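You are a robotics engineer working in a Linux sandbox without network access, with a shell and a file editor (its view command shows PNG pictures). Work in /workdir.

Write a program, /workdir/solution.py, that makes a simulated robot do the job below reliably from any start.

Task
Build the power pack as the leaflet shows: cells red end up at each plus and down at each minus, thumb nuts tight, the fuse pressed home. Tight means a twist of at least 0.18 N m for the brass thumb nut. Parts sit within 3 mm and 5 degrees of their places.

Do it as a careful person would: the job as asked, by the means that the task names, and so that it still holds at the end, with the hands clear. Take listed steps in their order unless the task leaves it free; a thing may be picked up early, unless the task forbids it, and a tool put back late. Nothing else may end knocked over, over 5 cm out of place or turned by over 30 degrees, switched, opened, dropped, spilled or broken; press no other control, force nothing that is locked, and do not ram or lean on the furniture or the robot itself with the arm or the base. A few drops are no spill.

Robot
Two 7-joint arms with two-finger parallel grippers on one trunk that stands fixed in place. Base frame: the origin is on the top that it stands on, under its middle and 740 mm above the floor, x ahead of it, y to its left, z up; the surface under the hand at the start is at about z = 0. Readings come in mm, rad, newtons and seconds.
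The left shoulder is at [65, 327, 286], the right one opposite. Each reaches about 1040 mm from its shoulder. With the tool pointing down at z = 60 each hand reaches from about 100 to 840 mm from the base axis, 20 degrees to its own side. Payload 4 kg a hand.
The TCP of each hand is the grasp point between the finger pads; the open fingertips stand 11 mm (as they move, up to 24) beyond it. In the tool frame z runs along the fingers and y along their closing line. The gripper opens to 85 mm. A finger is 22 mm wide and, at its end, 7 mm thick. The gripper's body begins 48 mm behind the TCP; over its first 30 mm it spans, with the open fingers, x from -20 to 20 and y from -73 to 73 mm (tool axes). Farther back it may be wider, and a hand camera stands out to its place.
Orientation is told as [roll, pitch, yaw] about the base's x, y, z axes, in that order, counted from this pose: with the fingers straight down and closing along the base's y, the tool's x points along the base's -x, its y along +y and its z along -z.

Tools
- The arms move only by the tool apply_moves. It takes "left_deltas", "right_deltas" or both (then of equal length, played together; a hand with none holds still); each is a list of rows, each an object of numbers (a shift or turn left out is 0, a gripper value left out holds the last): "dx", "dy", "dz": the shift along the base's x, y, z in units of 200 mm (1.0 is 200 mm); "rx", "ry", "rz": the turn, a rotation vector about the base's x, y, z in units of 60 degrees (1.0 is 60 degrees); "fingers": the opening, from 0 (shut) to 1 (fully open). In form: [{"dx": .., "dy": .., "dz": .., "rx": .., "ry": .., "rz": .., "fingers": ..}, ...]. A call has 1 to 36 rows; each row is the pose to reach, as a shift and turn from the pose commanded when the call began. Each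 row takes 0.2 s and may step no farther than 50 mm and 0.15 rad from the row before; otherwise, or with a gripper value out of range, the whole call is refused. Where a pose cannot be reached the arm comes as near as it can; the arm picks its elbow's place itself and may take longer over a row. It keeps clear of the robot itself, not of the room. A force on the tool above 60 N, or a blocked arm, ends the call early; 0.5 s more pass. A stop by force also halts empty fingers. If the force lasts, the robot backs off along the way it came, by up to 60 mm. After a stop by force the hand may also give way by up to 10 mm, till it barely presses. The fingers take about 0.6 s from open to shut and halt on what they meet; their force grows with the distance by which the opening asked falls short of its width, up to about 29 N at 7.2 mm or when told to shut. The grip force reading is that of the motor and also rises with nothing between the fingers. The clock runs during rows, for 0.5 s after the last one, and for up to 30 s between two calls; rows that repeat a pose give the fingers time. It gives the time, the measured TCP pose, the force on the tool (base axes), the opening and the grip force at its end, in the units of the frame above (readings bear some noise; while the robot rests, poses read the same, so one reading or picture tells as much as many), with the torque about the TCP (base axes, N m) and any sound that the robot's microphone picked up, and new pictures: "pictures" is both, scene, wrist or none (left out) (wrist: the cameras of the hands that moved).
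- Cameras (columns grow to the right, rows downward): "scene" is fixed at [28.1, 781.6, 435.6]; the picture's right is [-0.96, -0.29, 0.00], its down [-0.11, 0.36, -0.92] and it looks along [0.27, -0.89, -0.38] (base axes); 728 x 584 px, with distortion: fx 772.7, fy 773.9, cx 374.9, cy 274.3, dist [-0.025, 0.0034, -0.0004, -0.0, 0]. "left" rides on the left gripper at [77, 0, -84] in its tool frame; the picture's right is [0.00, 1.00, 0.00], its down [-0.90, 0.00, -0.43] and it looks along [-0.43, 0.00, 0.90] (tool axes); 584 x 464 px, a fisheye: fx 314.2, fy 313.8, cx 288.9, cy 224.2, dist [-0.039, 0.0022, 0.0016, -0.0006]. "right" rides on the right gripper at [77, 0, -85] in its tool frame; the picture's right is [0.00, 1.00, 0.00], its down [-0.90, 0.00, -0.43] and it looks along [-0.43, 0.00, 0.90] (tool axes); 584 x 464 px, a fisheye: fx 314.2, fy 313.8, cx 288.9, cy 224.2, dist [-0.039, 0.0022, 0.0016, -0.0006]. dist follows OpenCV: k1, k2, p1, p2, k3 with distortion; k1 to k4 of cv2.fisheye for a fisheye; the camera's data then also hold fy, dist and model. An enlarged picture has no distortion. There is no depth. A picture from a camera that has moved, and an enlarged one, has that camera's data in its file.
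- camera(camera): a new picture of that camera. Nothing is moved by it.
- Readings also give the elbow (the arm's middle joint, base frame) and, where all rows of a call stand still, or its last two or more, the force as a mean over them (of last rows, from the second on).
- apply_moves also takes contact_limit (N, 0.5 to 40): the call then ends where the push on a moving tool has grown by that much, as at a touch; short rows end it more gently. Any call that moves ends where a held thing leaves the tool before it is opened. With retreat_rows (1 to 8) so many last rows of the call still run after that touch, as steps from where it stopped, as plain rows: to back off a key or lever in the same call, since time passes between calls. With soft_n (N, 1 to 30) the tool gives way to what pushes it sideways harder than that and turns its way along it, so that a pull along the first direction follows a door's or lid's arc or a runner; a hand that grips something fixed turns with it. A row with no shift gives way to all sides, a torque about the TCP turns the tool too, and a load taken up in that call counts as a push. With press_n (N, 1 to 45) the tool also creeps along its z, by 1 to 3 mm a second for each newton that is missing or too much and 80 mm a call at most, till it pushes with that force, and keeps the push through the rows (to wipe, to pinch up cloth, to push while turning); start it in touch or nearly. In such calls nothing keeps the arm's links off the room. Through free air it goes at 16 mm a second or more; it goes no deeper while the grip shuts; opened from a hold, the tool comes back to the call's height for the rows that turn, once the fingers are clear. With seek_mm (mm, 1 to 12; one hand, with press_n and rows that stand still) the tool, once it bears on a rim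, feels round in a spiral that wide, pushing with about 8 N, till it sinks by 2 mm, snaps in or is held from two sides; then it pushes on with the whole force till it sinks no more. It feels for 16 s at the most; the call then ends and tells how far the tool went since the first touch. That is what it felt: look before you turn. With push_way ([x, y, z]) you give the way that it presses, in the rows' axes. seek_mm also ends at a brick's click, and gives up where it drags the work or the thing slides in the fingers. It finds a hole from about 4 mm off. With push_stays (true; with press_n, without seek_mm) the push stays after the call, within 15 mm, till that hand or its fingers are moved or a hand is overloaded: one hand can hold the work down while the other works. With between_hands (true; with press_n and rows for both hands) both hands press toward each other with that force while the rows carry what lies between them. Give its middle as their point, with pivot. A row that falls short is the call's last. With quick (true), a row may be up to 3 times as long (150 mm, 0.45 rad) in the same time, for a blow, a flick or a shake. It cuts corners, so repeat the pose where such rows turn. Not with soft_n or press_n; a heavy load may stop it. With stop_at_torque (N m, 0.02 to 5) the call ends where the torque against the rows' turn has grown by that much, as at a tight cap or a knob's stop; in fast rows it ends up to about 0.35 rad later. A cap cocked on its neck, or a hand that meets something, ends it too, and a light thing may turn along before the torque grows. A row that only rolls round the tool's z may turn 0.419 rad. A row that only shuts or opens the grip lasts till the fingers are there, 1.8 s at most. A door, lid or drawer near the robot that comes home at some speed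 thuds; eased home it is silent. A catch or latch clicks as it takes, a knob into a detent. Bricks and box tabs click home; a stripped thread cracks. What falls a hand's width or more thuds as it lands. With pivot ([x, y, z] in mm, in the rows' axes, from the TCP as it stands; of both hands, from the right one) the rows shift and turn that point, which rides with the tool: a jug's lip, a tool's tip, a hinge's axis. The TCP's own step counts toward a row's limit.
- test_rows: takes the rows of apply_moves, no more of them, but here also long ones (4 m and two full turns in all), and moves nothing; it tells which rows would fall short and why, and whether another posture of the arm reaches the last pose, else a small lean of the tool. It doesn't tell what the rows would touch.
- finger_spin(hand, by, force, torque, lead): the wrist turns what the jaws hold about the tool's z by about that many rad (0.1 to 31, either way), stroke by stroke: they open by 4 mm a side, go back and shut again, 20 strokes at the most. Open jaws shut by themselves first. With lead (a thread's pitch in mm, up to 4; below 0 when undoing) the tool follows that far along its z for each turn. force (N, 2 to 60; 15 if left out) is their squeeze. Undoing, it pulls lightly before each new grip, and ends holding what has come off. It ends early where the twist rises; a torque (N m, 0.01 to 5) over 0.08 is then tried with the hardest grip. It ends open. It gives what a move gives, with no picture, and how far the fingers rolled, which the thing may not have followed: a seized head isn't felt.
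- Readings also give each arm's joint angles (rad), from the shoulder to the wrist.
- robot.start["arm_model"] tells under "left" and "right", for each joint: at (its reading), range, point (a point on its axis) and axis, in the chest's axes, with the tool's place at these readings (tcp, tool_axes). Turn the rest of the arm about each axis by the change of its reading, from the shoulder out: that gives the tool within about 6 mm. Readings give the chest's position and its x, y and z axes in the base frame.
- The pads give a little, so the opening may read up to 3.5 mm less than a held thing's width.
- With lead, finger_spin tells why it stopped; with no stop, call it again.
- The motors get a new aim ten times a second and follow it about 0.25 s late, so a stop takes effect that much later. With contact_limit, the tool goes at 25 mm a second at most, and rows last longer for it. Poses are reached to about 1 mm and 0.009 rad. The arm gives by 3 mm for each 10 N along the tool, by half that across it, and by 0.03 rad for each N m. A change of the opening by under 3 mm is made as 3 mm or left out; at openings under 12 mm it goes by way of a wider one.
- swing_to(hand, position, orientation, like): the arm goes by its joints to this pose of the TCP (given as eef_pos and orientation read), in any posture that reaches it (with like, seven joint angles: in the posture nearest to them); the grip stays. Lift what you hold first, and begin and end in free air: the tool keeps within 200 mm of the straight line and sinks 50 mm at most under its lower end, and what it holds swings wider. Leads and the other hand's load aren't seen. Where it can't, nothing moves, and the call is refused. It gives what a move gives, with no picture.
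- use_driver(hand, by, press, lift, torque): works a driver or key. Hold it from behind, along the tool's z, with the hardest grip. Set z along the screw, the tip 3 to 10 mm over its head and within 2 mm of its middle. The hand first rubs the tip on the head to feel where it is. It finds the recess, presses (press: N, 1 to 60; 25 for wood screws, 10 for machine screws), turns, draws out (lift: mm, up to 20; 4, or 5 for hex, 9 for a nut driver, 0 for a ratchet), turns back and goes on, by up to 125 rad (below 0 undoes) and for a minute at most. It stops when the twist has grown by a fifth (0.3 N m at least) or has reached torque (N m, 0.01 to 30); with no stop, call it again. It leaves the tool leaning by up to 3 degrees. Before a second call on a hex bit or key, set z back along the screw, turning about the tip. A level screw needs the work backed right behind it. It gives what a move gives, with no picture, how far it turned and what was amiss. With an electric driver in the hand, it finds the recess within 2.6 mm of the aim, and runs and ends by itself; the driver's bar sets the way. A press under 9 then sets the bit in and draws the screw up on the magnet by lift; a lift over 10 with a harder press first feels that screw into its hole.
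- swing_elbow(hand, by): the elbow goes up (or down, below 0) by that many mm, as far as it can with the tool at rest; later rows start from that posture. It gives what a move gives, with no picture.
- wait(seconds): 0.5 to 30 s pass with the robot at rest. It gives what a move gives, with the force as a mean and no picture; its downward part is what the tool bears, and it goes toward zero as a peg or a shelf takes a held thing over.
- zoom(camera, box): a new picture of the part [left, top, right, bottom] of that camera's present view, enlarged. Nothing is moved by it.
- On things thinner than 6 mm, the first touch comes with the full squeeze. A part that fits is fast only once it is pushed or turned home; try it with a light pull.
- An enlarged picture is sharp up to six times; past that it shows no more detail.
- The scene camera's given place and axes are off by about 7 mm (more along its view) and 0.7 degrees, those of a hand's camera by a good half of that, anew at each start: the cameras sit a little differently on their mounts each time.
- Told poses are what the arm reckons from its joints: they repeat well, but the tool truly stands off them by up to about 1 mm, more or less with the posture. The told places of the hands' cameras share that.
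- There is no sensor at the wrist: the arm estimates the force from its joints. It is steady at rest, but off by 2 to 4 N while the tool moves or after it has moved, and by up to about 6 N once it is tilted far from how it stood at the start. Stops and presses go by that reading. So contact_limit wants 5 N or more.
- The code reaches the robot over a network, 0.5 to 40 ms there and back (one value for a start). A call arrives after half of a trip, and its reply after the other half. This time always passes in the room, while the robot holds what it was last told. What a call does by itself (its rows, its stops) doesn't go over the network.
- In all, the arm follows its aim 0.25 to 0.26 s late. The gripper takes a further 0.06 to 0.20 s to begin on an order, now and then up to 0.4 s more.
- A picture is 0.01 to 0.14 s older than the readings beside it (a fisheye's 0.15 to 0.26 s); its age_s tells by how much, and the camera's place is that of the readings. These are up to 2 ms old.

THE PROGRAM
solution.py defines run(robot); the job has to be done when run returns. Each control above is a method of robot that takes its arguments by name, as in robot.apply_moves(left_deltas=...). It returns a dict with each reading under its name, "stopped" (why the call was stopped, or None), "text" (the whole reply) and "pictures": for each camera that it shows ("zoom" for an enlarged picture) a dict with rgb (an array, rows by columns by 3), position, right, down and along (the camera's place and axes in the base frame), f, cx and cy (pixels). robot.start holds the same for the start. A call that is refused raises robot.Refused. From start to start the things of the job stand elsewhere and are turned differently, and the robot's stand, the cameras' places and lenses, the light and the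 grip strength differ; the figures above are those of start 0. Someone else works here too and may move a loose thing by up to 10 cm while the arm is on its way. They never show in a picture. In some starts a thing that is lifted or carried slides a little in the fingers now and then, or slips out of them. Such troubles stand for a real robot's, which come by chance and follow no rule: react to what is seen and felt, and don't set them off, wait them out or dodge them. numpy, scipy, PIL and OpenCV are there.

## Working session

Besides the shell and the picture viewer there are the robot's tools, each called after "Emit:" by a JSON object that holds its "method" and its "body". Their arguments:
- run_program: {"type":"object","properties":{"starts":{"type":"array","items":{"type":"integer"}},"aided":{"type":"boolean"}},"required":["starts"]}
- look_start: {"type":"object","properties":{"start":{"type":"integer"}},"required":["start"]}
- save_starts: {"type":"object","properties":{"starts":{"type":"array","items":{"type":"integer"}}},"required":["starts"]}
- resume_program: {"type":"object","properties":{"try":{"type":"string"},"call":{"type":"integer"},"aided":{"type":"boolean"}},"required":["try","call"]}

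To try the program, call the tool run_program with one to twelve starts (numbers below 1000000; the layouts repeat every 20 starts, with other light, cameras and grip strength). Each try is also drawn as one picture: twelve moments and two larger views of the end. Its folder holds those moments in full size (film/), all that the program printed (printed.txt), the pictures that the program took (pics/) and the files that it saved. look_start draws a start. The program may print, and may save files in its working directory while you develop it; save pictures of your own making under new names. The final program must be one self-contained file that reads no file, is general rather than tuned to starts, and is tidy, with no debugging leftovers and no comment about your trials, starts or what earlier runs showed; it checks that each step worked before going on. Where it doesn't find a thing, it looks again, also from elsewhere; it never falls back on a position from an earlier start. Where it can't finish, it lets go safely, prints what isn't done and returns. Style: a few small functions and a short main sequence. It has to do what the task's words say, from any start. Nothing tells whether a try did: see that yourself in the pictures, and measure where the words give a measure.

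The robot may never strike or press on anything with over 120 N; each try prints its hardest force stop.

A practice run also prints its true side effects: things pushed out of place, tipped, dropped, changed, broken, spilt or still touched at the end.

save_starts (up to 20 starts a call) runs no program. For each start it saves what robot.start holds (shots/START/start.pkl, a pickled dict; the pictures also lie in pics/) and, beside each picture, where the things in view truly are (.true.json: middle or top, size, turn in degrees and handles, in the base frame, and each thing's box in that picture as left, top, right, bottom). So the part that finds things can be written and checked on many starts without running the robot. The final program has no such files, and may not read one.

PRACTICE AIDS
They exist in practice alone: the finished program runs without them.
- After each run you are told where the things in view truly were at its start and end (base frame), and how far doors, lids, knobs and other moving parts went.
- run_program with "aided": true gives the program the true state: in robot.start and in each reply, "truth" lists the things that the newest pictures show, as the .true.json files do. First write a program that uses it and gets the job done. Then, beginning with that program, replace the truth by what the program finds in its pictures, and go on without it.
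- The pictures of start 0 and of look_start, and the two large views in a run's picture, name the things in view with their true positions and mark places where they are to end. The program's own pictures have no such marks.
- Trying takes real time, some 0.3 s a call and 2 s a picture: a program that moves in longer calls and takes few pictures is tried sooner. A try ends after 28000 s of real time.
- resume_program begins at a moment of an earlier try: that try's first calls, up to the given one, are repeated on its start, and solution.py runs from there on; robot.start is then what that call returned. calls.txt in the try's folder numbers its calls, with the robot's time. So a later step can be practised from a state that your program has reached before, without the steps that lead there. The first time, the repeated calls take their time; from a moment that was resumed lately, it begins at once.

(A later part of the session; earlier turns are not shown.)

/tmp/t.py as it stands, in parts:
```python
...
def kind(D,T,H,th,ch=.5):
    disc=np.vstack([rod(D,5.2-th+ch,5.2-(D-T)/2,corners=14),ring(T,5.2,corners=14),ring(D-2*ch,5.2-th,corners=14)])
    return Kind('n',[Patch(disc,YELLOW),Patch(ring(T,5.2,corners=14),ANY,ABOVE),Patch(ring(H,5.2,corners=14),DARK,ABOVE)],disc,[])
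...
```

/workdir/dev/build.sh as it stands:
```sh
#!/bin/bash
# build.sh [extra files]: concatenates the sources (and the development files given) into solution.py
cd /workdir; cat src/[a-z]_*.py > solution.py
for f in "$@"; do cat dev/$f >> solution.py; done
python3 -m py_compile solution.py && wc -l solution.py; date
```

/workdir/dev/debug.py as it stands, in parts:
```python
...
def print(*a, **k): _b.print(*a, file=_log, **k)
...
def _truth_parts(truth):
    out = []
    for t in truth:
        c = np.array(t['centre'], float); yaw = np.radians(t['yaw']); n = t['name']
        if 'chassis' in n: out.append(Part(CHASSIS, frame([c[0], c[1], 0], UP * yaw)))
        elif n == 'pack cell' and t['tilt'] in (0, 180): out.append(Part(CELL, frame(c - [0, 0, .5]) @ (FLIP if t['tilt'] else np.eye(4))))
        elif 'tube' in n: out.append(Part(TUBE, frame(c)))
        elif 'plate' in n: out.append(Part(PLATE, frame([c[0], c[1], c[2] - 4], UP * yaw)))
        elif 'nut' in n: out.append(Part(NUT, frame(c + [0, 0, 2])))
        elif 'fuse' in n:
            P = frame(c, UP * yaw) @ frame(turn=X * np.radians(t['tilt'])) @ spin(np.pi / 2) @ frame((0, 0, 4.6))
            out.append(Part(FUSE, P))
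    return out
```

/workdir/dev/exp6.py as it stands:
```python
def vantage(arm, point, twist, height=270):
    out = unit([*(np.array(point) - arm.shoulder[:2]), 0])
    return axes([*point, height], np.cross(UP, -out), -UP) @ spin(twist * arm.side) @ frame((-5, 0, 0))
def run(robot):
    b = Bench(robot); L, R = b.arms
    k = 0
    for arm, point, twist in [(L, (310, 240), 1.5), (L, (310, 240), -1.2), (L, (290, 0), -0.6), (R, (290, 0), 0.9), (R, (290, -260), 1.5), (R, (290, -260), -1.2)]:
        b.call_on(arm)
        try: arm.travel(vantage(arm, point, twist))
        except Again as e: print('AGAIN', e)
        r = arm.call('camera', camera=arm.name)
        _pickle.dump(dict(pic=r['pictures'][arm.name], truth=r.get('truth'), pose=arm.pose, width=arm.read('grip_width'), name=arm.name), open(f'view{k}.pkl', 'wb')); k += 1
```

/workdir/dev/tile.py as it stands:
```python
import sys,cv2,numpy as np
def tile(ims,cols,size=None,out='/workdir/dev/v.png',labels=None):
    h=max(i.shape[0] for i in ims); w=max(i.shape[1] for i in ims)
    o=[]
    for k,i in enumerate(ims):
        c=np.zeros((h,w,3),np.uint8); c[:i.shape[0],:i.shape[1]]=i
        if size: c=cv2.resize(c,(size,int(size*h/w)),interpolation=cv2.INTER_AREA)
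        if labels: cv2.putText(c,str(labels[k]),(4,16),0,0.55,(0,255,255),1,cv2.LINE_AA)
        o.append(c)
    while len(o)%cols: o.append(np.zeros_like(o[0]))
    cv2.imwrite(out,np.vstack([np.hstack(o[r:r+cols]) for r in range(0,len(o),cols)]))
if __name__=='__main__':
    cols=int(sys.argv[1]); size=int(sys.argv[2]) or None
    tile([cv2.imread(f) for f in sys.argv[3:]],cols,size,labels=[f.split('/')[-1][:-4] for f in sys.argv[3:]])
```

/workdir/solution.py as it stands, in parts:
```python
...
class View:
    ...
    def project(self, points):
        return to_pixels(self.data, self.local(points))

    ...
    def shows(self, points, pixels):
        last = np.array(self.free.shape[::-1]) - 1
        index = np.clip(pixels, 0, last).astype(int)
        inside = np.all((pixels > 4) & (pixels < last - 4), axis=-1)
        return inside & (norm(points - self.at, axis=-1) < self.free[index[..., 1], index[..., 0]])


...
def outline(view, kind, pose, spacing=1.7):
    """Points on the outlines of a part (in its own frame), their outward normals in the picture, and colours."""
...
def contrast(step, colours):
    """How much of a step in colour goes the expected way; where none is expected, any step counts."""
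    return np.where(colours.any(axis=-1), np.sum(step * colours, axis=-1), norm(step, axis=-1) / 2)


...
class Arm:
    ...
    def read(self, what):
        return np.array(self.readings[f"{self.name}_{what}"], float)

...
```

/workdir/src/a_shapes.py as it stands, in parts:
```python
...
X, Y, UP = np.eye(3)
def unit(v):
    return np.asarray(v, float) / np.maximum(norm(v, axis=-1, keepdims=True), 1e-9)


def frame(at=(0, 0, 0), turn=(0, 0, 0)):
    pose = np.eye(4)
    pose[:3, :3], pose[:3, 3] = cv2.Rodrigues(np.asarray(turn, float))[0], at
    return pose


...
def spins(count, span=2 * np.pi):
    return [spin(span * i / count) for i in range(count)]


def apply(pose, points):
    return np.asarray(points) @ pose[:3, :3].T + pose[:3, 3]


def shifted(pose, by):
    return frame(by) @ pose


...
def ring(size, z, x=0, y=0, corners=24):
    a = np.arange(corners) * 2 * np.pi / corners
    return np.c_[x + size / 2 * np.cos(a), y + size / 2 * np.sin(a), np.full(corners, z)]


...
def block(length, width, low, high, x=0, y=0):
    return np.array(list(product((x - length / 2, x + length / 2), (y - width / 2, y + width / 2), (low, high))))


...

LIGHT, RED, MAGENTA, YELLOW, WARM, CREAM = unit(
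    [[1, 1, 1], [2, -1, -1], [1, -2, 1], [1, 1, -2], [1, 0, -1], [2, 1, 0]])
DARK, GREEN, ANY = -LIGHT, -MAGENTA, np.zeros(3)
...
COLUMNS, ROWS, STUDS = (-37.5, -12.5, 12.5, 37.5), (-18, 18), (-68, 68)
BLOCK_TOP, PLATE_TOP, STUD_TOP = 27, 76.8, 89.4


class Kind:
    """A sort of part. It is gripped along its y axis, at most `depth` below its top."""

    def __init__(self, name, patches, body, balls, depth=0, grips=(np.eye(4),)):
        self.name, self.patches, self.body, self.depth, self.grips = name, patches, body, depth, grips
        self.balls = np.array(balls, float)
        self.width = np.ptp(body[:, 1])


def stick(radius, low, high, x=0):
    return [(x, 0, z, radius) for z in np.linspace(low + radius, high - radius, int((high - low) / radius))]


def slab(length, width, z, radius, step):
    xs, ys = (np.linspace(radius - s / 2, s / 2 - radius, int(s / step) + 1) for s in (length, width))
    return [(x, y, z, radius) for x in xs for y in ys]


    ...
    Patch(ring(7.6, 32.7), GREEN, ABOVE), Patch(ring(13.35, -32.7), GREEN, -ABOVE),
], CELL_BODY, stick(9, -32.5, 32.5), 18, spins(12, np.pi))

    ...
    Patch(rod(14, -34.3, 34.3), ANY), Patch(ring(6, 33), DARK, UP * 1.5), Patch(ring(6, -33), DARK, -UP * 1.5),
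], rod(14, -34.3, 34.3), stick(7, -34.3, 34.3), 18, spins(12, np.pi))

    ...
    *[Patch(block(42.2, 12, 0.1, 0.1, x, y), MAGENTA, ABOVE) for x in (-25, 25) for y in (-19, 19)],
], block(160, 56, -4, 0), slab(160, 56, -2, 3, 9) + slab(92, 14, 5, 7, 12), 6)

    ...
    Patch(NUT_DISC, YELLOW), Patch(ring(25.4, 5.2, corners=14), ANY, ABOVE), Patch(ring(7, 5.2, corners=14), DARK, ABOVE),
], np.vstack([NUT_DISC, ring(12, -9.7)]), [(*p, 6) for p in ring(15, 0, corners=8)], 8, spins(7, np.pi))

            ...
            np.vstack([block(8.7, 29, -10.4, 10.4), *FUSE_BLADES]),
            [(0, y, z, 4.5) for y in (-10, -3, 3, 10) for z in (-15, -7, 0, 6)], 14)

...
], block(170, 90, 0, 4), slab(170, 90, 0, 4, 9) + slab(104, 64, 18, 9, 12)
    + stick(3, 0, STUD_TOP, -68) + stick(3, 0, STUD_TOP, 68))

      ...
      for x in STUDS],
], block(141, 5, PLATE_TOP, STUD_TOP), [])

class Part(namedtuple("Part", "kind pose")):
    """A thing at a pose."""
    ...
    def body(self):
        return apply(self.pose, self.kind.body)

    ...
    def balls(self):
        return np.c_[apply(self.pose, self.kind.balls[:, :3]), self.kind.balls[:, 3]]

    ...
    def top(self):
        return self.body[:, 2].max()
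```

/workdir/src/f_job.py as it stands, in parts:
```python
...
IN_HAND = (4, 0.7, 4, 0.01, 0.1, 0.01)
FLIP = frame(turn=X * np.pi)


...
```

View /workdir/dev/v.png

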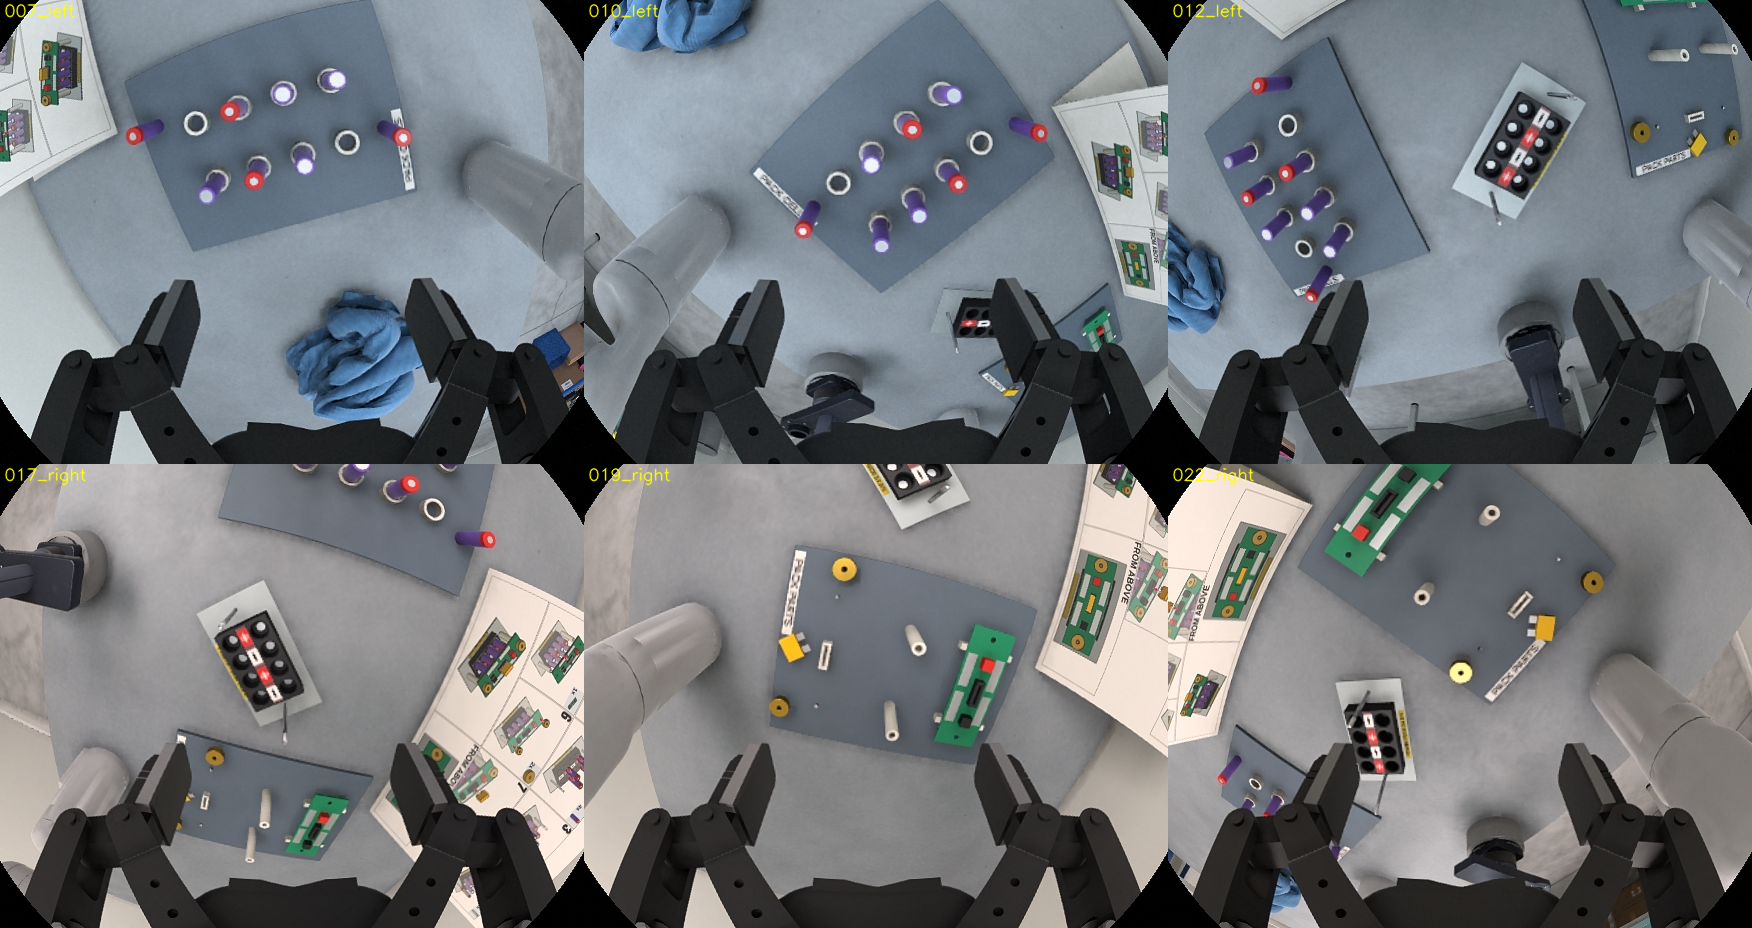

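```bash
cd /workdir; python3 dev/tile.py 3 584 runs/022_start2{0,2}/pics/0{07,12,19}*.png; python3 - <<'EOF'
import json,glob
for n in range(20):
    T=[]
    for f in glob.glob(f'/workdir/shots/{n}/pics/*.true.json'): T+=json.load(open(f))['things']
    g=lambda s:sorted({(tuple(int(x) for x in t['centre']),t['yaw']) for t in T if s in t['name']})
    print(n,g('leaflet'),g('plate'),g('chassis'),max([c[0][:2] for c in g('pack cell')] or [0]))
EOF
```

```text
0 [((601, 34, 133), -91.0)] [((422, -225, 28), -93.0)] [((226, 34, 45), -150.0)] (408, 327)
1 [((610, -60, 133), -90.0)] [((430, -316, 28), -90.0)] [((274, -62, 45), -48.0)] (456, 164)
2 [((610, -21, 133), -91.0)] [((431, -330, 28), -93.0)] [((271, -74, 45), -135.0)] (414, 237)
3 [((610, -10, 133), -90.0)] [((432, -272, 28), -91.0)] [((389, -32, 45), -155.0)] (403, 308)
4 [((610, -10, 133), -90.0)] [((412, -271, 28), -91.0)] [((221, -39, 45), 168.0)] (415, 207)
5 [] [((429, -296, 28), -88.0)] [((329, -46, 45), 77.0)] (469, 142)
6 [((560, -10, 133), -90.0)] [((380, -266, 28), -90.0)] [((206, -45, 45), -33.0)] (363, 223)
7 [] [((430, -316, 28), -90.0)] [((228, -96, 45), 173.0)] (406, 162)
8 [((602, 20, 133), -90.0)] [((430, -266, 28), -90.0)] [((367, -23, 45), -69.0)] (407, 230)
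9 [((610, -10, 133), -90.0)] [((408, -265, 28), -89.0)] [((304, 20, 45), 34.0)] (460, 206)
10 [((607, 50, 133), -92.0)] [((430, -266, 28), -90.0)] [((219, -20, 45), 63.0)] (404, 224)
11 [((610, -3, 133), -91.0)] [((423, -292, 28), -97.0)] [((214, -23, 45), 58.0)] (410, 238)
12 [] [((418, -213, 28), -88.0)] [((286, 50, 45), 89.0)] (402, 253)
13 [((618, -21, 133), -90.0)] [((420, -249, 28), -86.0)] [((216, -3, 45), -126.0)] (413, 202)
14 [] [((426, -303, 28), -91.0)] [((339, -94, 45), 5.0)] (411, 243)
15 [((605, 26, 133), -90.0)] [((427, -230, 28), -94.0)] [((317, 56, 45), 95.0)] (475, 260)
16 [((551, -3, 133), -90.0)] [((372, -283, 28), -87.0)] [((167, -30, 45), -137.0)] (357, 234)
17 [((609, 16, 133), -90.0)] [((424, -217, 28), -86.0)] [((241, 87, 45), -15.0)] (410, 331)
18 [((560, 40, 133), -90.0)] [((372, -200, 28), -89.0)] [((159, 40, 45), 85.0)] (430, 244)
19 [((612, 15, 133), -91.0)] [((430, -266, 28), -90.0)] [((315, -44, 45), 16.0)] (455, 216)
```

View /workdir/dev/v.png

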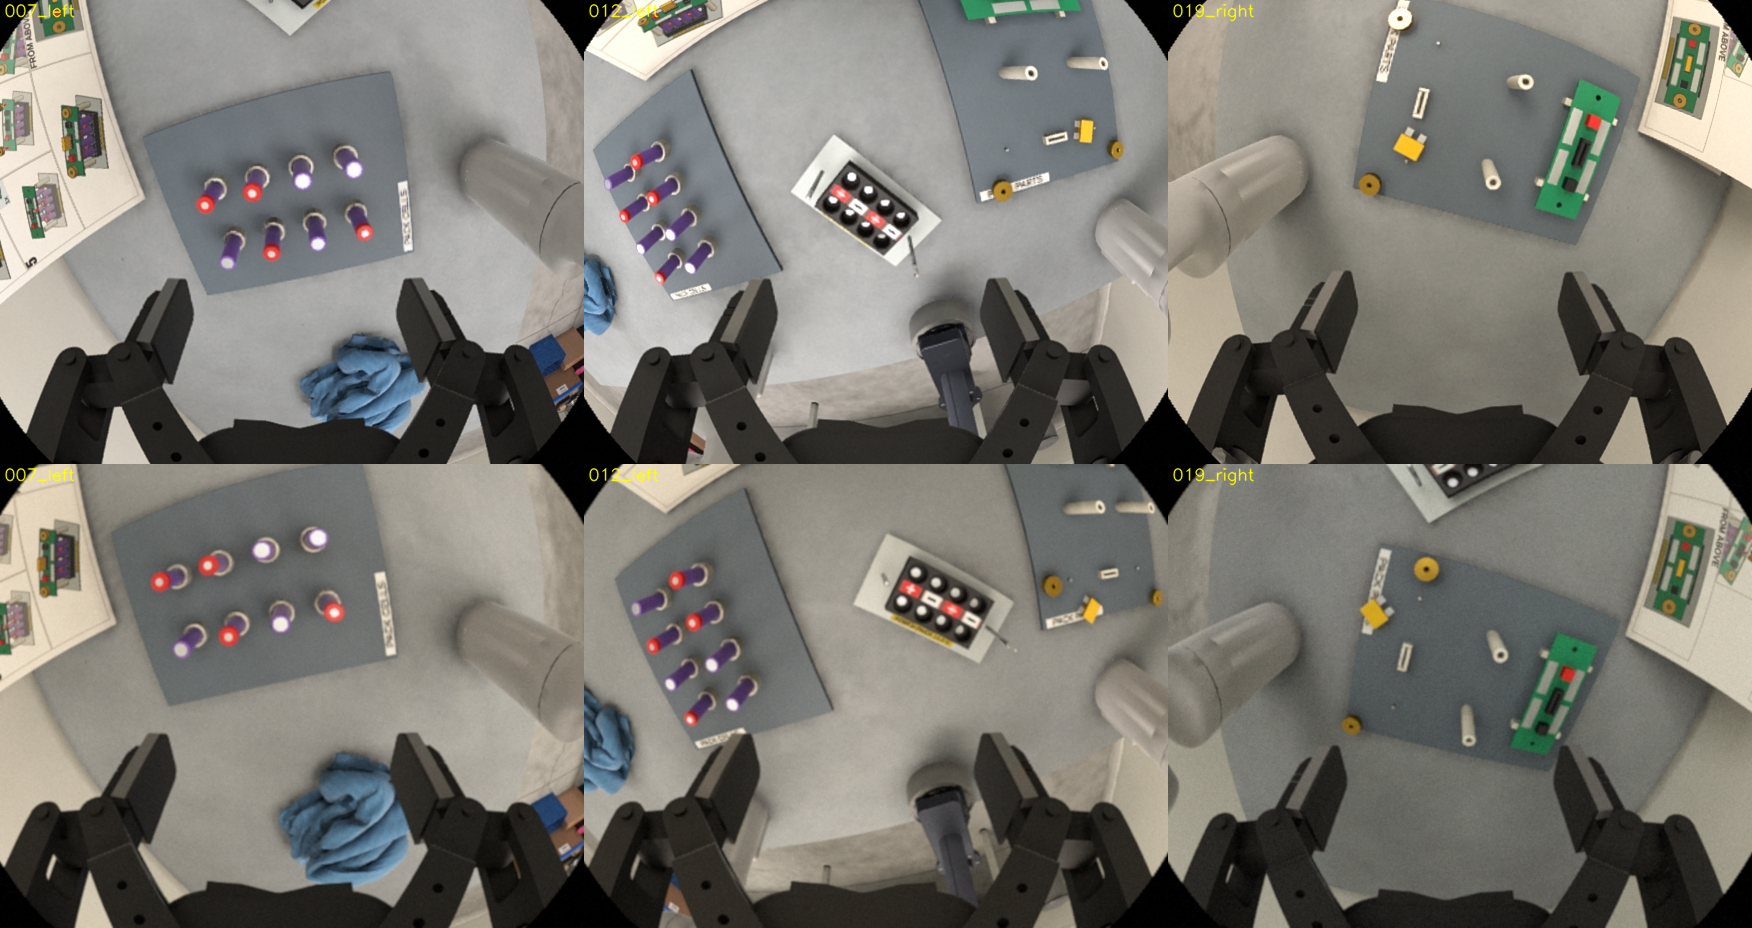

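```bash
cd /workdir; python3 - <<'EOF'
import re
p='src/a_shapes.py'; s=open(p).read()
s=s.replace('''LIGHT, RED, MAGENTA, YELLOW, WARM, CREAM = unit(
    [[1, 1, 1], [2, -1, -1], [1, -2, 1], [1, 1, -2], [1, 0, -1], [2, 1, 0]])''','''LIGHT, RED, MAGENTA, YELLOW, WARM = unit([[1, 1, 1], [2, -1, -1], [1, -2, 1], [1, 1, -2], [1, 0, -1]])''')
s=s.replace('''    """A sort of part. It is gripped along its y axis, at most `depth` below its top."""

    def __init__(self, name, patches, body, balls, depth=0, grips=(np.eye(4),)):
        self.name, self.patches, self.body, self.depth, self.grips = name, patches, body, depth, grips
        self.balls = np.array(balls, float)
        self.width = np.ptp(body[:, 1])
''','''    """A sort of part: its looks, its body (also as balls), and the attitudes in which it can rest.

    It is gripped along its y axis, turned by one of `grips`, at most `depth` below its top.
    """

    def __init__(self, name, patches, body, balls=(), rests=(), depth=0, grips=(STANDING,)):
        self.name, self.patches, self.body, self.depth, self.grips = name, patches, body, depth, grips
        self.balls, self.width = np.array(balls, float), np.ptp(body[:, 1])
        self.rests = [shifted(rest, -UP * apply(rest, body)[:, 2].min()) for rest in rests]


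def lying(count, span=2 * np.pi):
    return [turn @ frame(turn=Y * np.pi / 2) for turn in spins(count, span)]
''')
s=s.replace('''BLOCK_TOP, PLATE_TOP, STUD_TOP = 27, 76.8, 89.4
''','''BLOCK_TOP, PLATE_TOP, STUD_TOP = 27, 76.8, 89.4
STANDING, FLIPPED = np.eye(4), frame(turn=X * np.pi)
''')
s=s.replace("stick(9, -32.5, 32.5), 18, spins(12, np.pi))","stick(9, -32.5, 32.5), [STANDING, FLIPPED] + lying(36), 18, spins(12, np.pi))")
s=s.replace("stick(7, -34.3, 34.3), 18, spins(12, np.pi))","stick(7, -34.3, 34.3), [STANDING] + lying(18, np.pi), 18, spins(12, np.pi))")
s=s.replace("slab(92, 14, 5, 7, 12), 6)","slab(92, 14, 5, 7, 12), spins(72), 6)")
s=s.replace("for p in ring(15, 0, corners=8)], 8, spins(7, np.pi))","for p in ring(15, 0, corners=8)], [STANDING], 8, spins(7, np.pi))")
s=s.replace("for z in (-15, -7, 0, 6)], 14)","for z in (-15, -7, 0, 6)], spins(12, np.pi) + lying(24), 14)")
s=s.replace("stick(3, 0, STUD_TOP, 68))","stick(3, 0, STUD_TOP, 68), spins(72))")
s=s.replace("block(141, 5, PLATE_TOP, STUD_TOP), [])","block(141, 5, PLATE_TOP, STUD_TOP))")
open(p,'w').write(s)
p='src/f_job.py'; s=open(p).read()
s=s.replace("FLIP = frame(turn=X * np.pi)\n","")
open(p,'w').write(s)
p='dev/debug.py'; s=open(p).read(); s=s.replace("(FLIP if","(FLIPPED if"); open(p,'w').write(s)
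EOF
cat > src/c_find.py <<'EOF'


# ---------------------------------------------------------------- finding things in pictures

Find = namedtuple("Find", "part score")


def grid(xs, ys, z, step):
    return np.array(list(product(np.arange(*xs, step), np.arange(*ys, step), [z])), float)


def blurred(view, sigma):
    return cv2.GaussianBlur(np.log(view.rgb + 20), (0, 0), sigma)


def read_off(image, pixels):
    index = np.clip(pixels + 0.5, 0, np.array(image.shape[1::-1]) - 1).astype(int)
    return image[index[..., 1], index[..., 0]]


def agreement(view, slopes, kind, rest, places):
    """How well the picture's edges run along the outline of a part that rests at each of some nearby places."""
    middle = places.mean(0)
    points, normals, colours = outline(view, kind, shifted(rest, middle), kind.width / 8)
    world = apply(rest, points) + places[:, None]
    pixels = view.project(world)
    (right, down), (u, v) = (read_off(slope, pixels) for slope in slopes), normals.T[..., None]
    fall, stray = contrast(-right * u - down * v, colours), contrast(right * v - down * u, colours)
    marks = (fall * abs(fall) - stray ** 2 / 2) / (fall ** 2 + stray ** 2 + 0.01)
    seen = view.shows(world, pixels)
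    return np.sum(marks * seen, axis=1) / np.maximum(seen.sum(1), 0.8 * len(points))


def scan(view, kind, places, blur, rests=None):
    """Tries a kind of part in each attitude at the places where its colour stands out; gives the best finds first."""
    scale = view.data["f"] / norm(places - view.at, axis=1).min()
    slopes = [slope * blur * scale * 2.5 for slope in np.gradient(blurred(view, blur * scale), axis=(1, 0))]
    blobs = contrast(blurred(view, kind.width * scale / 4) - blurred(view, kind.width * scale), kind.patches[0].colour)
    finds = []
    for rest in rests or kind.rests:
        middles = places + UP * apply(rest, kind.patches[0].corners)[:, 2].mean()
        pixels = view.project(middles)
        likely = places[np.argsort(-read_off(blobs, pixels) * view.shows(middles, pixels))[:1500]]
        tiles = likely[:, :2] // 40 @ [1, 1000]
        for tile in np.unique(tiles):
            scores = agreement(view, slopes, kind, rest, likely[tiles == tile])
            finds.append(Find(Part(kind, shifted(rest, likely[tiles == tile][scores.argmax()])), scores.max()))
    return sorted(finds, key=lambda find: -find.score)


def gap(a, b):
    """The distance between two sets of balls."""
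    return np.min(norm(a[:, None, :3] - b[:, :3], axis=2) - a[:, 3:] - b[:, 3])


def leaflet_foot(views):
    """How far ahead the table gives way to the white leaflet."""
    points, steps = grid((380, 700), (-140, 140), 0, 4).reshape(80, -1, 3), []
    for view in views:
        pixels = view.project(points)
        light = np.where(view.shows(points, pixels), read_off(blurred(view, 1), pixels) @ LIGHT, np.nan)
        steps.append(light[4:] - light[:-4])
    steps = np.nan_to_num(np.fmax.reduce(steps))
    return points[2 + np.argmax(np.clip(steps, 0, 0.4).sum(1)), 0, 0]
EOF
cp solution.py /tmp/sol_exp6.py; dev/build.sh debug.py exp6.py
```

```text
921 solution.py
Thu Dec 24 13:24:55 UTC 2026
```

Emit:
{"method": "run_program", "body": {"starts": [24,25,26,29,35,36,37,38], "aided": true}}

```text
start 24: the program ran to its end; ended at 40 s after 17 calls; force stops 0; side effects: none; picture: runs/023_start24/film.png
truly, at the start (base frame, mm): power pack chassis middle [221.0, -39.0, 45.0], turned 168.0 degrees; pack cell middle [213.0, 261.0, 41.0], turned 16.0 degrees; pack cell middle [265.0, 196.0, 41.0], turned -86.0 degrees; pack cell middle [310.0, 270.0, 41.0], turned -86.0 degrees; pack cell middle [315.0, 200.0, 41.0], turned -86.0 degrees; pack cell middle [360.0, 273.0, 41.0], turned -86.0 degrees; pack cell middle [365.0, 203.0, 41.0], turned -86.0 degrees; pack cell middle [410.0, 277.0, 41.0], turned -86.0 degrees; pack cell middle [415.0, 207.0, 41.0], turned -86.0 degrees; contact plate middle [412.0, -272.0, 28.0], turned -91.0 degrees; spacer tube middle [318.0, -220.0, 42.0], turned -91.0 degrees; spacer tube middle [316.0, -320.0, 42.0], turned -91.0 degrees; brass thumb nut middle [202.0, -138.0, 9.0], turned -52.0 degrees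; brass thumb nut middle [201.0, -374.0, 16.0], turned -93.0 degrees; yellow fuse middle [187.0, -214.0, 13.0], turned 111.0 degrees; power pack leaflet middle [610.0, -10.0, 133.0], turned -90.0 degrees
truly, at the end (base frame, mm): power pack chassis middle [221.0, -39.0, 45.0], turned 168.0 degrees; pack cell middle [213.0, 261.0, 41.0], turned 16.0 degrees; pack cell middle [265.0, 196.0, 41.0], turned -86.0 degrees; pack cell middle [310.0, 270.0, 41.0], turned -86.0 degrees; pack cell middle [315.0, 200.0, 41.0], turned -86.0 degrees; pack cell middle [360.0, 273.0, 41.0], turned -86.0 degrees; pack cell middle [365.0, 203.0, 41.0], turned -86.0 degrees; pack cell middle [410.0, 277.0, 41.0], turned -86.0 degrees; pack cell middle [415.0, 207.0, 41.0], turned -86.0 degrees; contact plate middle [412.0, -272.0, 28.0], turned -91.0 degrees; spacer tube middle [318.0, -220.0, 42.0], turned -91.0 degrees; spacer tube middle [316.0, -320.0, 42.0], turned -91.0 degrees; brass thumb nut middle [202.0, -138.0, 9.0], turned -52.0 degrees; brass thumb nut middle [201.0, -374.0, 16.0], turned -93.0 degrees; yellow fuse middle [187.0, -214.0, 13.0], turned 111.0 degrees; pack parts board middle [317.0, -270.0, 14.0], turned -91.0 degrees

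start 25: the program ran to its end; ended at 33 s after 16 calls; force stops 0; side effects: none; picture: runs/023_start25/film.png
truly, at the start (base frame, mm): power pack chassis middle [329.0, -46.0, 45.0], turned 77.0 degrees; pack cell middle [256.0, 238.0, 41.0], turned -92.0 degrees; pack cell middle [254.0, 168.0, 41.0], turned -92.0 degrees; pack cell middle [306.0, 237.0, 41.0], turned -92.0 degrees; pack cell middle [304.0, 167.0, 41.0], turned -92.0 degrees; pack cell middle [356.0, 236.0, 41.0], turned -92.0 degrees; pack cell middle [354.0, 166.0, 41.0], turned -92.0 degrees; pack cell middle [406.0, 234.0, 41.0], turned -92.0 degrees; pack cell middle [469.0, 142.0, 41.0], turned -90.0 degrees; contact plate middle [429.0, -295.0, 28.0], turned -88.0 degrees; spacer tube middle [332.0, -249.0, 42.0], turned -88.0 degrees; spacer tube middle [336.0, -349.0, 42.0], turned -88.0 degrees; brass thumb nut middle [242.0, -232.0, 16.0], turned -88.0 degrees; brass thumb nut middle [197.0, -360.0, 16.0], turned 21.0 degrees; yellow fuse middle [232.0, -271.0, 13.0], turned -164.0 degrees; pack cells board middle [330.0, 201.0, 12.0], turned -92.0 degrees
truly, at the end (base frame, mm): power pack chassis middle [329.0, -46.0, 45.0], turned 77.0 degrees; pack cell middle [256.0, 238.0, 41.0], turned -92.0 degrees; pack cell middle [254.0, 168.0, 41.0], turned -92.0 degrees; pack cell middle [306.0, 237.0, 41.0], turned -92.0 degrees; pack cell middle [304.0, 167.0, 41.0], turned -92.0 degrees; pack cell middle [356.0, 236.0, 41.0], turned -92.0 degrees; pack cell middle [354.0, 166.0, 41.0], turned -92.0 degrees; pack cell middle [406.0, 234.0, 41.0], turned -92.0 degrees; pack cell middle [469.0, 142.0, 41.0], turned -90.0 degrees; contact plate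 middle [429.0, -295.0, 28.0], turned -88.0 degrees; spacer tube middle [332.0, -249.0, 42.0], turned -88.0 degrees; spacer tube middle [336.0, -349.0, 42.0], turned -88.0 degrees; brass thumb nut middle [242.0, -232.0, 16.0], turned -88.0 degrees; brass thumb nut middle [197.0, -360.0, 16.0], turned 21.0 degrees; yellow fuse middle [232.0, -271.0, 13.0], turned -164.0 degrees; pack parts board middle [334.0, -299.0, 14.0], turned -88.0 degrees

start 26: the program ran to its end; ended at 38 s after 17 calls; force stops 0; side effects: none; picture: runs/023_start26/film.png
truly, at the start (base frame, mm): power pack chassis middle [206.0, -45.0, 45.0], turned -33.0 degrees; pack cell middle [212.0, 292.0, 41.0], turned -89.0 degrees; pack cell middle [213.0, 222.0, 41.0], turned -89.0 degrees; pack cell middle [262.0, 292.0, 41.0], turned -89.0 degrees; pack cell middle [263.0, 222.0, 41.0], turned -89.0 degrees; pack cell middle [312.0, 293.0, 41.0], turned -89.0 degrees; pack cell middle [313.0, 223.0, 41.0], turned -89.0 degrees; pack cell middle [362.0, 293.0, 41.0], turned -89.0 degrees; pack cell middle [363.0, 223.0, 41.0], turned -89.0 degrees; contact plate middle [380.0, -266.0, 28.0], turned -90.0 degrees; spacer tube middle [285.0, -216.0, 42.0], turned -90.0 degrees; spacer tube middle [285.0, -316.0, 42.0], turned -90.0 degrees; brass thumb nut middle [143.0, -167.0, 16.0], turned 32.0 degrees; brass thumb nut middle [195.0, -336.0, 16.0], turned -90.0 degrees; yellow fuse middle [195.0, -266.0, 24.0], turned -90.0 degrees; power pack leaflet middle [560.0, -10.0, 133.0], turned -90.0 degrees
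truly, at the end (base frame, mm): power pack chassis middle [206.0, -45.0, 45.0], turned -33.0 degrees; pack cell middle [212.0, 292.0, 41.0], turned -89.0 degrees; pack cell middle [213.0, 222.0, 41.0], turned -89.0 degrees; pack cell middle [262.0, 292.0, 41.0], turned -89.0 degrees; pack cell middle [263.0, 222.0, 41.0], turned -89.0 degrees; pack cell middle [312.0, 293.0, 41.0], turned -89.0 degrees; pack cell middle [313.0, 223.0, 41.0], turned -89.0 degrees; pack cell middle [362.0, 293.0, 41.0], turned -89.0 degrees; pack cell middle [363.0, 223.0, 41.0], turned -89.0 degrees; contact plate middle [380.0, -266.0, 28.0], turned -90.0 degrees; spacer tube middle [285.0, -216.0, 42.0], turned -90.0 degrees; spacer tube middle [285.0, -316.0, 42.0], turned -90.0 degrees; brass thumb nut middle [143.0, -167.0, 16.0], turned 32.0 degrees; brass thumb nut middle [195.0, -336.0, 16.0], turned -90.0 degrees; yellow fuse middle [195.0, -266.0, 24.0], turned -90.0 degrees; pack parts board middle [285.0, -266.0, 14.0], turned -90.0 degrees

start 29: the program ran to its end; ended at 39 s after 17 calls; force stops 0; side effects: none; picture: runs/023_start29/film.png
truly, at the start (base frame, mm): power pack chassis middle [304.0, 20.0, 45.0], turned 34.0 degrees; pack cell middle [262.0, 306.0, 41.0], turned -94.0 degrees; pack cell middle [257.0, 236.0, 41.0], turned -94.0 degrees; pack cell middle [312.0, 302.0, 41.0], turned -94.0 degrees; pack cell middle [307.0, 233.0, 41.0], turned -94.0 degrees; pack cell middle [362.0, 299.0, 41.0], turned -94.0 degrees; pack cell middle [357.0, 229.0, 41.0], turned -94.0 degrees; pack cell middle [412.0, 295.0, 41.0], turned -94.0 degrees; pack cell middle [460.0, 206.0, 41.0], turned 32.0 degrees; contact plate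 middle [408.0, -265.0, 28.0], turned -89.0 degrees; spacer tube middle [312.0, -217.0, 42.0], turned -89.0 degrees; spacer tube middle [314.0, -317.0, 42.0], turned -89.0 degrees; brass thumb nut middle [210.0, -223.0, 16.0], turned -61.0 degrees; brass thumb nut middle [196.0, -366.0, 16.0], turned 27.0 degrees; yellow fuse middle [190.0, -263.0, 13.0], turned 29.0 degrees; power pack leaflet middle [610.0, -10.0, 133.0], turned -90.0 degrees
truly, at the end (base frame, mm): power pack chassis middle [304.0, 20.0, 45.0], turned 34.0 degrees; pack cell middle [262.0, 306.0, 41.0], turned -94.0 degrees; pack cell middle [257.0, 236.0, 41.0], turned -94.0 degrees; pack cell middle [312.0, 302.0, 41.0], turned -94.0 degrees; pack cell middle [307.0, 233.0, 41.0], turned -94.0 degrees; pack cell middle [362.0, 299.0, 41.0], turned -94.0 degrees; pack cell middle [357.0, 229.0, 41.0], turned -94.0 degrees; pack cell middle [412.0, 295.0, 41.0], turned -94.0 degrees; pack cell middle [460.0, 206.0, 41.0], turned 32.0 degrees; contact plate middle [408.0, -265.0, 28.0], turned -89.0 degrees; spacer tube middle [312.0, -217.0, 42.0], turned -89.0 degrees; spacer tube middle [314.0, -317.0, 42.0], turned -89.0 degrees; brass thumb nut middle [210.0, -223.0, 16.0], turned -61.0 degrees; brass thumb nut middle [196.0, -366.0, 16.0], turned 27.0 degrees; yellow fuse middle [190.0, -263.0, 13.0], turned 29.0 degrees; pack parts board middle [313.0, -267.0, 14.0], turned -89.0 degrees

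start 35: the program ran to its end; ended at 38 s after 17 calls; force stops 0; side effects: none; picture: runs/023_start35/film.png
truly, at the start (base frame, mm): power pack chassis middle [317.0, 56.0, 45.0], turned 95.0 degrees; pack cell middle [257.0, 342.0, 41.0], turned -90.0 degrees; pack cell middle [257.0, 272.0, 41.0], turned -90.0 degrees; pack cell middle [307.0, 342.0, 41.0], turned -90.0 degrees; pack cell middle [307.0, 272.0, 41.0], turned -90.0 degrees; pack cell middle [357.0, 342.0, 41.0], turned -90.0 degrees; pack cell middle [357.0, 272.0, 41.0], turned -90.0 degrees; pack cell middle [407.0, 342.0, 41.0], turned -90.0 degrees; pack cell middle [475.0, 260.0, 41.0], turned 156.0 degrees; contact plate middle [427.0, -230.0, 28.0], turned -94.0 degrees; spacer tube middle [335.0, -174.0, 42.0], turned -94.0 degrees; spacer tube middle [328.0, -274.0, 42.0], turned -94.0 degrees; brass thumb nut middle [247.0, -148.0, 16.0], turned -94.0 degrees; brass thumb nut middle [205.0, -318.0, 16.0], turned 15.0 degrees; yellow fuse middle [242.0, -217.0, 24.0], turned -94.0 degrees; power pack leaflet middle [605.0, 26.0, 133.0], turned -90.0 degrees
truly, at the end (base frame, mm): power pack chassis middle [317.0, 56.0, 45.0], turned 95.0 degrees; pack cell middle [257.0, 342.0, 41.0], turned -90.0 degrees; pack cell middle [257.0, 272.0, 41.0], turned -90.0 degrees; pack cell middle [307.0, 342.0, 41.0], turned -90.0 degrees; pack cell middle [307.0, 272.0, 41.0], turned -90.0 degrees; pack cell middle [357.0, 342.0, 41.0], turned -90.0 degrees; pack cell middle [357.0, 272.0, 41.0], turned -90.0 degrees; pack cell middle [407.0, 342.0, 41.0], turned -90.0 degrees; pack cell middle [475.0, 260.0, 41.0], turned 156.0 degrees; contact plate middle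 [427.0, -230.0, 28.0], turned -94.0 degrees; spacer tube middle [335.0, -174.0, 42.0], turned -94.0 degrees; spacer tube middle [328.0, -274.0, 42.0], turned -94.0 degrees; brass thumb nut middle [247.0, -148.0, 16.0], turned -94.0 degrees; brass thumb nut middle [205.0, -318.0, 16.0], turned 15.0 degrees; yellow fuse middle [242.0, -217.0, 24.0], turned -94.0 degrees; pack parts board middle [332.0, -224.0, 14.0], turned -94.0 degrees

start 36: the program ran to its end; ended at 39 s after 17 calls; force stops 0; side effects: none; picture: runs/023_start36/film.png
truly, at the start (base frame, mm): power pack chassis middle [167.0, -31.0, 45.0], turned -137.0 degrees; pack cell middle [202.0, 295.0, 41.0], turned -86.0 degrees; pack cell middle [207.0, 225.0, 41.0], turned -86.0 degrees; pack cell middle [252.0, 298.0, 41.0], turned -86.0 degrees; pack cell middle [257.0, 228.0, 41.0], turned -86.0 degrees; pack cell middle [302.0, 301.0, 41.0], turned -86.0 degrees; pack cell middle [307.0, 231.0, 41.0], turned -86.0 degrees; pack cell middle [352.0, 304.0, 41.0], turned -86.0 degrees; pack cell middle [357.0, 234.0, 41.0], turned -86.0 degrees; contact plate middle [372.0, -283.0, 28.0], turned -87.0 degrees; spacer tube middle [275.0, -238.0, 42.0], turned -87.0 degrees; spacer tube middle [280.0, -338.0, 42.0], turned -87.0 degrees; brass thumb nut middle [146.0, -237.0, 16.0], turned -64.0 degrees; brass thumb nut middle [192.0, -337.0, 16.0], turned 74.0 degrees; yellow fuse middle [147.0, -290.0, 13.0], turned -142.0 degrees; power pack leaflet middle [551.0, -3.0, 133.0], turned -90.0 degrees
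truly, at the end (base frame, mm): power pack chassis middle [167.0, -31.0, 45.0], turned -137.0 degrees; pack cell middle [202.0, 295.0, 41.0], turned -86.0 degrees; pack cell middle [207.0, 225.0, 41.0], turned -86.0 degrees; pack cell middle [252.0, 298.0, 41.0], turned -86.0 degrees; pack cell middle [257.0, 228.0, 41.0], turned -86.0 degrees; pack cell middle [302.0, 301.0, 41.0], turned -86.0 degrees; pack cell middle [307.0, 231.0, 41.0], turned -86.0 degrees; pack cell middle [352.0, 304.0, 41.0], turned -86.0 degrees; pack cell middle [357.0, 234.0, 41.0], turned -86.0 degrees; contact plate middle [372.0, -283.0, 28.0], turned -87.0 degrees; spacer tube middle [275.0, -238.0, 42.0], turned -87.0 degrees; spacer tube middle [280.0, -338.0, 42.0], turned -87.0 degrees; brass thumb nut middle [146.0, -237.0, 16.0], turned -64.0 degrees; brass thumb nut middle [192.0, -337.0, 16.0], turned 74.0 degrees; yellow fuse middle [147.0, -290.0, 13.0], turned -142.0 degrees; pack parts board middle [277.0, -288.0, 14.0], turned -87.0 degrees

start 37: the program ran to its end; ended at 45 s after 18 calls; force stops 0; side effects: none; picture: runs/023_start37/film.png
truly, at the start (base frame, mm): power pack chassis middle [241.0, 87.0, 45.0], turned -15.0 degrees; pack cell middle [142.0, 319.0, 9.0], turned 90.0 degrees; pack cell middle [260.0, 261.0, 41.0], turned -90.0 degrees; pack cell middle [310.0, 331.0, 41.0], turned -90.0 degrees; pack cell middle [310.0, 261.0, 41.0], turned -90.0 degrees; pack cell middle [360.0, 331.0, 41.0], turned -90.0 degrees; pack cell middle [360.0, 261.0, 41.0], turned -90.0 degrees; pack cell middle [410.0, 331.0, 41.0], turned -90.0 degrees; pack cell middle [410.0, 261.0, 41.0], turned -90.0 degrees; contact plate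 middle [424.0, -217.0, 28.0], turned -86.0 degrees; spacer tube middle [326.0, -173.0, 42.0], turned -86.0 degrees; spacer tube middle [333.0, -273.0, 42.0], turned -86.0 degrees; brass thumb nut middle [230.0, -145.0, 16.0], turned 42.0 degrees; brass thumb nut middle [248.0, -326.0, 16.0], turned 159.0 degrees; yellow fuse middle [220.0, -246.0, 13.0], turned 1.0 degrees; power pack leaflet middle [609.0, 16.0, 133.0], turned -90.0 degrees
truly, at the end (base frame, mm): power pack chassis middle [241.0, 87.0, 45.0], turned -15.0 degrees; pack cell middle [142.0, 319.0, 9.0], turned 90.0 degrees; pack cell middle [260.0, 261.0, 41.0], turned -90.0 degrees; pack cell middle [310.0, 331.0, 41.0], turned -90.0 degrees; pack cell middle [310.0, 261.0, 41.0], turned -90.0 degrees; pack cell middle [360.0, 331.0, 41.0], turned -90.0 degrees; pack cell middle [360.0, 261.0, 41.0], turned -90.0 degrees; pack cell middle [410.0, 331.0, 41.0], turned -90.0 degrees; pack cell middle [410.0, 261.0, 41.0], turned -90.0 degrees; contact plate middle [424.0, -217.0, 28.0], turned -86.0 degrees; spacer tube middle [326.0, -173.0, 42.0], turned -86.0 degrees; spacer tube middle [333.0, -273.0, 42.0], turned -86.0 degrees; brass thumb nut middle [230.0, -145.0, 16.0], turned 42.0 degrees; brass thumb nut middle [248.0, -326.0, 16.0], turned 159.0 degrees; yellow fuse middle [220.0, -246.0, 13.0], turned 1.0 degrees; pack parts board middle [329.0, -223.0, 14.0], turned -86.0 degrees

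start 38: the program ran to its end; ended at 45 s after 18 calls; force stops 0; side effects: none; picture: runs/023_start38/film.png
truly, at the start (base frame, mm): power pack chassis middle [159.0, 40.0, 45.0], turned 85.0 degrees; pack cell middle [214.0, 319.0, 41.0], turned -89.0 degrees; pack cell middle [215.0, 249.0, 41.0], turned -89.0 degrees; pack cell middle [264.0, 320.0, 41.0], turned -89.0 degrees; pack cell middle [265.0, 250.0, 41.0], turned -89.0 degrees; pack cell middle [314.0, 321.0, 41.0], turned -89.0 degrees; pack cell middle [315.0, 251.0, 41.0], turned -89.0 degrees; pack cell middle [364.0, 322.0, 41.0], turned -89.0 degrees; pack cell middle [430.0, 244.0, 41.0], turned 29.0 degrees; contact plate middle [372.0, -200.0, 28.0], turned -89.0 degrees; spacer tube middle [276.0, -152.0, 42.0], turned -89.0 degrees; spacer tube middle [278.0, -252.0, 42.0], turned -89.0 degrees; brass thumb nut middle [177.0, -173.0, 16.0], turned 15.0 degrees; brass thumb nut middle [168.0, -284.0, 16.0], turned -88.0 degrees; yellow fuse middle [155.0, -243.0, 13.0], turned -89.0 degrees; power pack leaflet middle [560.0, 40.0, 133.0], turned -90.0 degrees
truly, at the end (base frame, mm): power pack chassis middle [159.0, 40.0, 45.0], turned 85.0 degrees; pack cell middle [214.0, 319.0, 41.0], turned -89.0 degrees; pack cell middle [215.0, 249.0, 41.0], turned -89.0 degrees; pack cell middle [264.0, 320.0, 41.0], turned -89.0 degrees; pack cell middle [265.0, 250.0, 41.0], turned -89.0 degrees; pack cell middle [314.0, 321.0, 41.0], turned -89.0 degrees; pack cell middle [315.0, 251.0, 41.0], turned -89.0 degrees; pack cell middle [364.0, 322.0, 41.0], turned -89.0 degrees; pack cell middle [430.0, 244.0, 41.0], turned 29.0 degrees; contact plate middle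 [372.0, -200.0, 28.0], turned -89.0 degrees; spacer tube middle [276.0, -152.0, 42.0], turned -89.0 degrees; spacer tube middle [278.0, -252.0, 42.0], turned -89.0 degrees; brass thumb nut middle [177.0, -173.0, 16.0], turned 15.0 degrees; brass thumb nut middle [168.0, -284.0, 16.0], turned -88.0 degrees; yellow fuse middle [155.0, -243.0, 13.0], turned -89.0 degrees; pack parts board middle [277.0, -202.0, 14.0], turned -89.0 degrees
```

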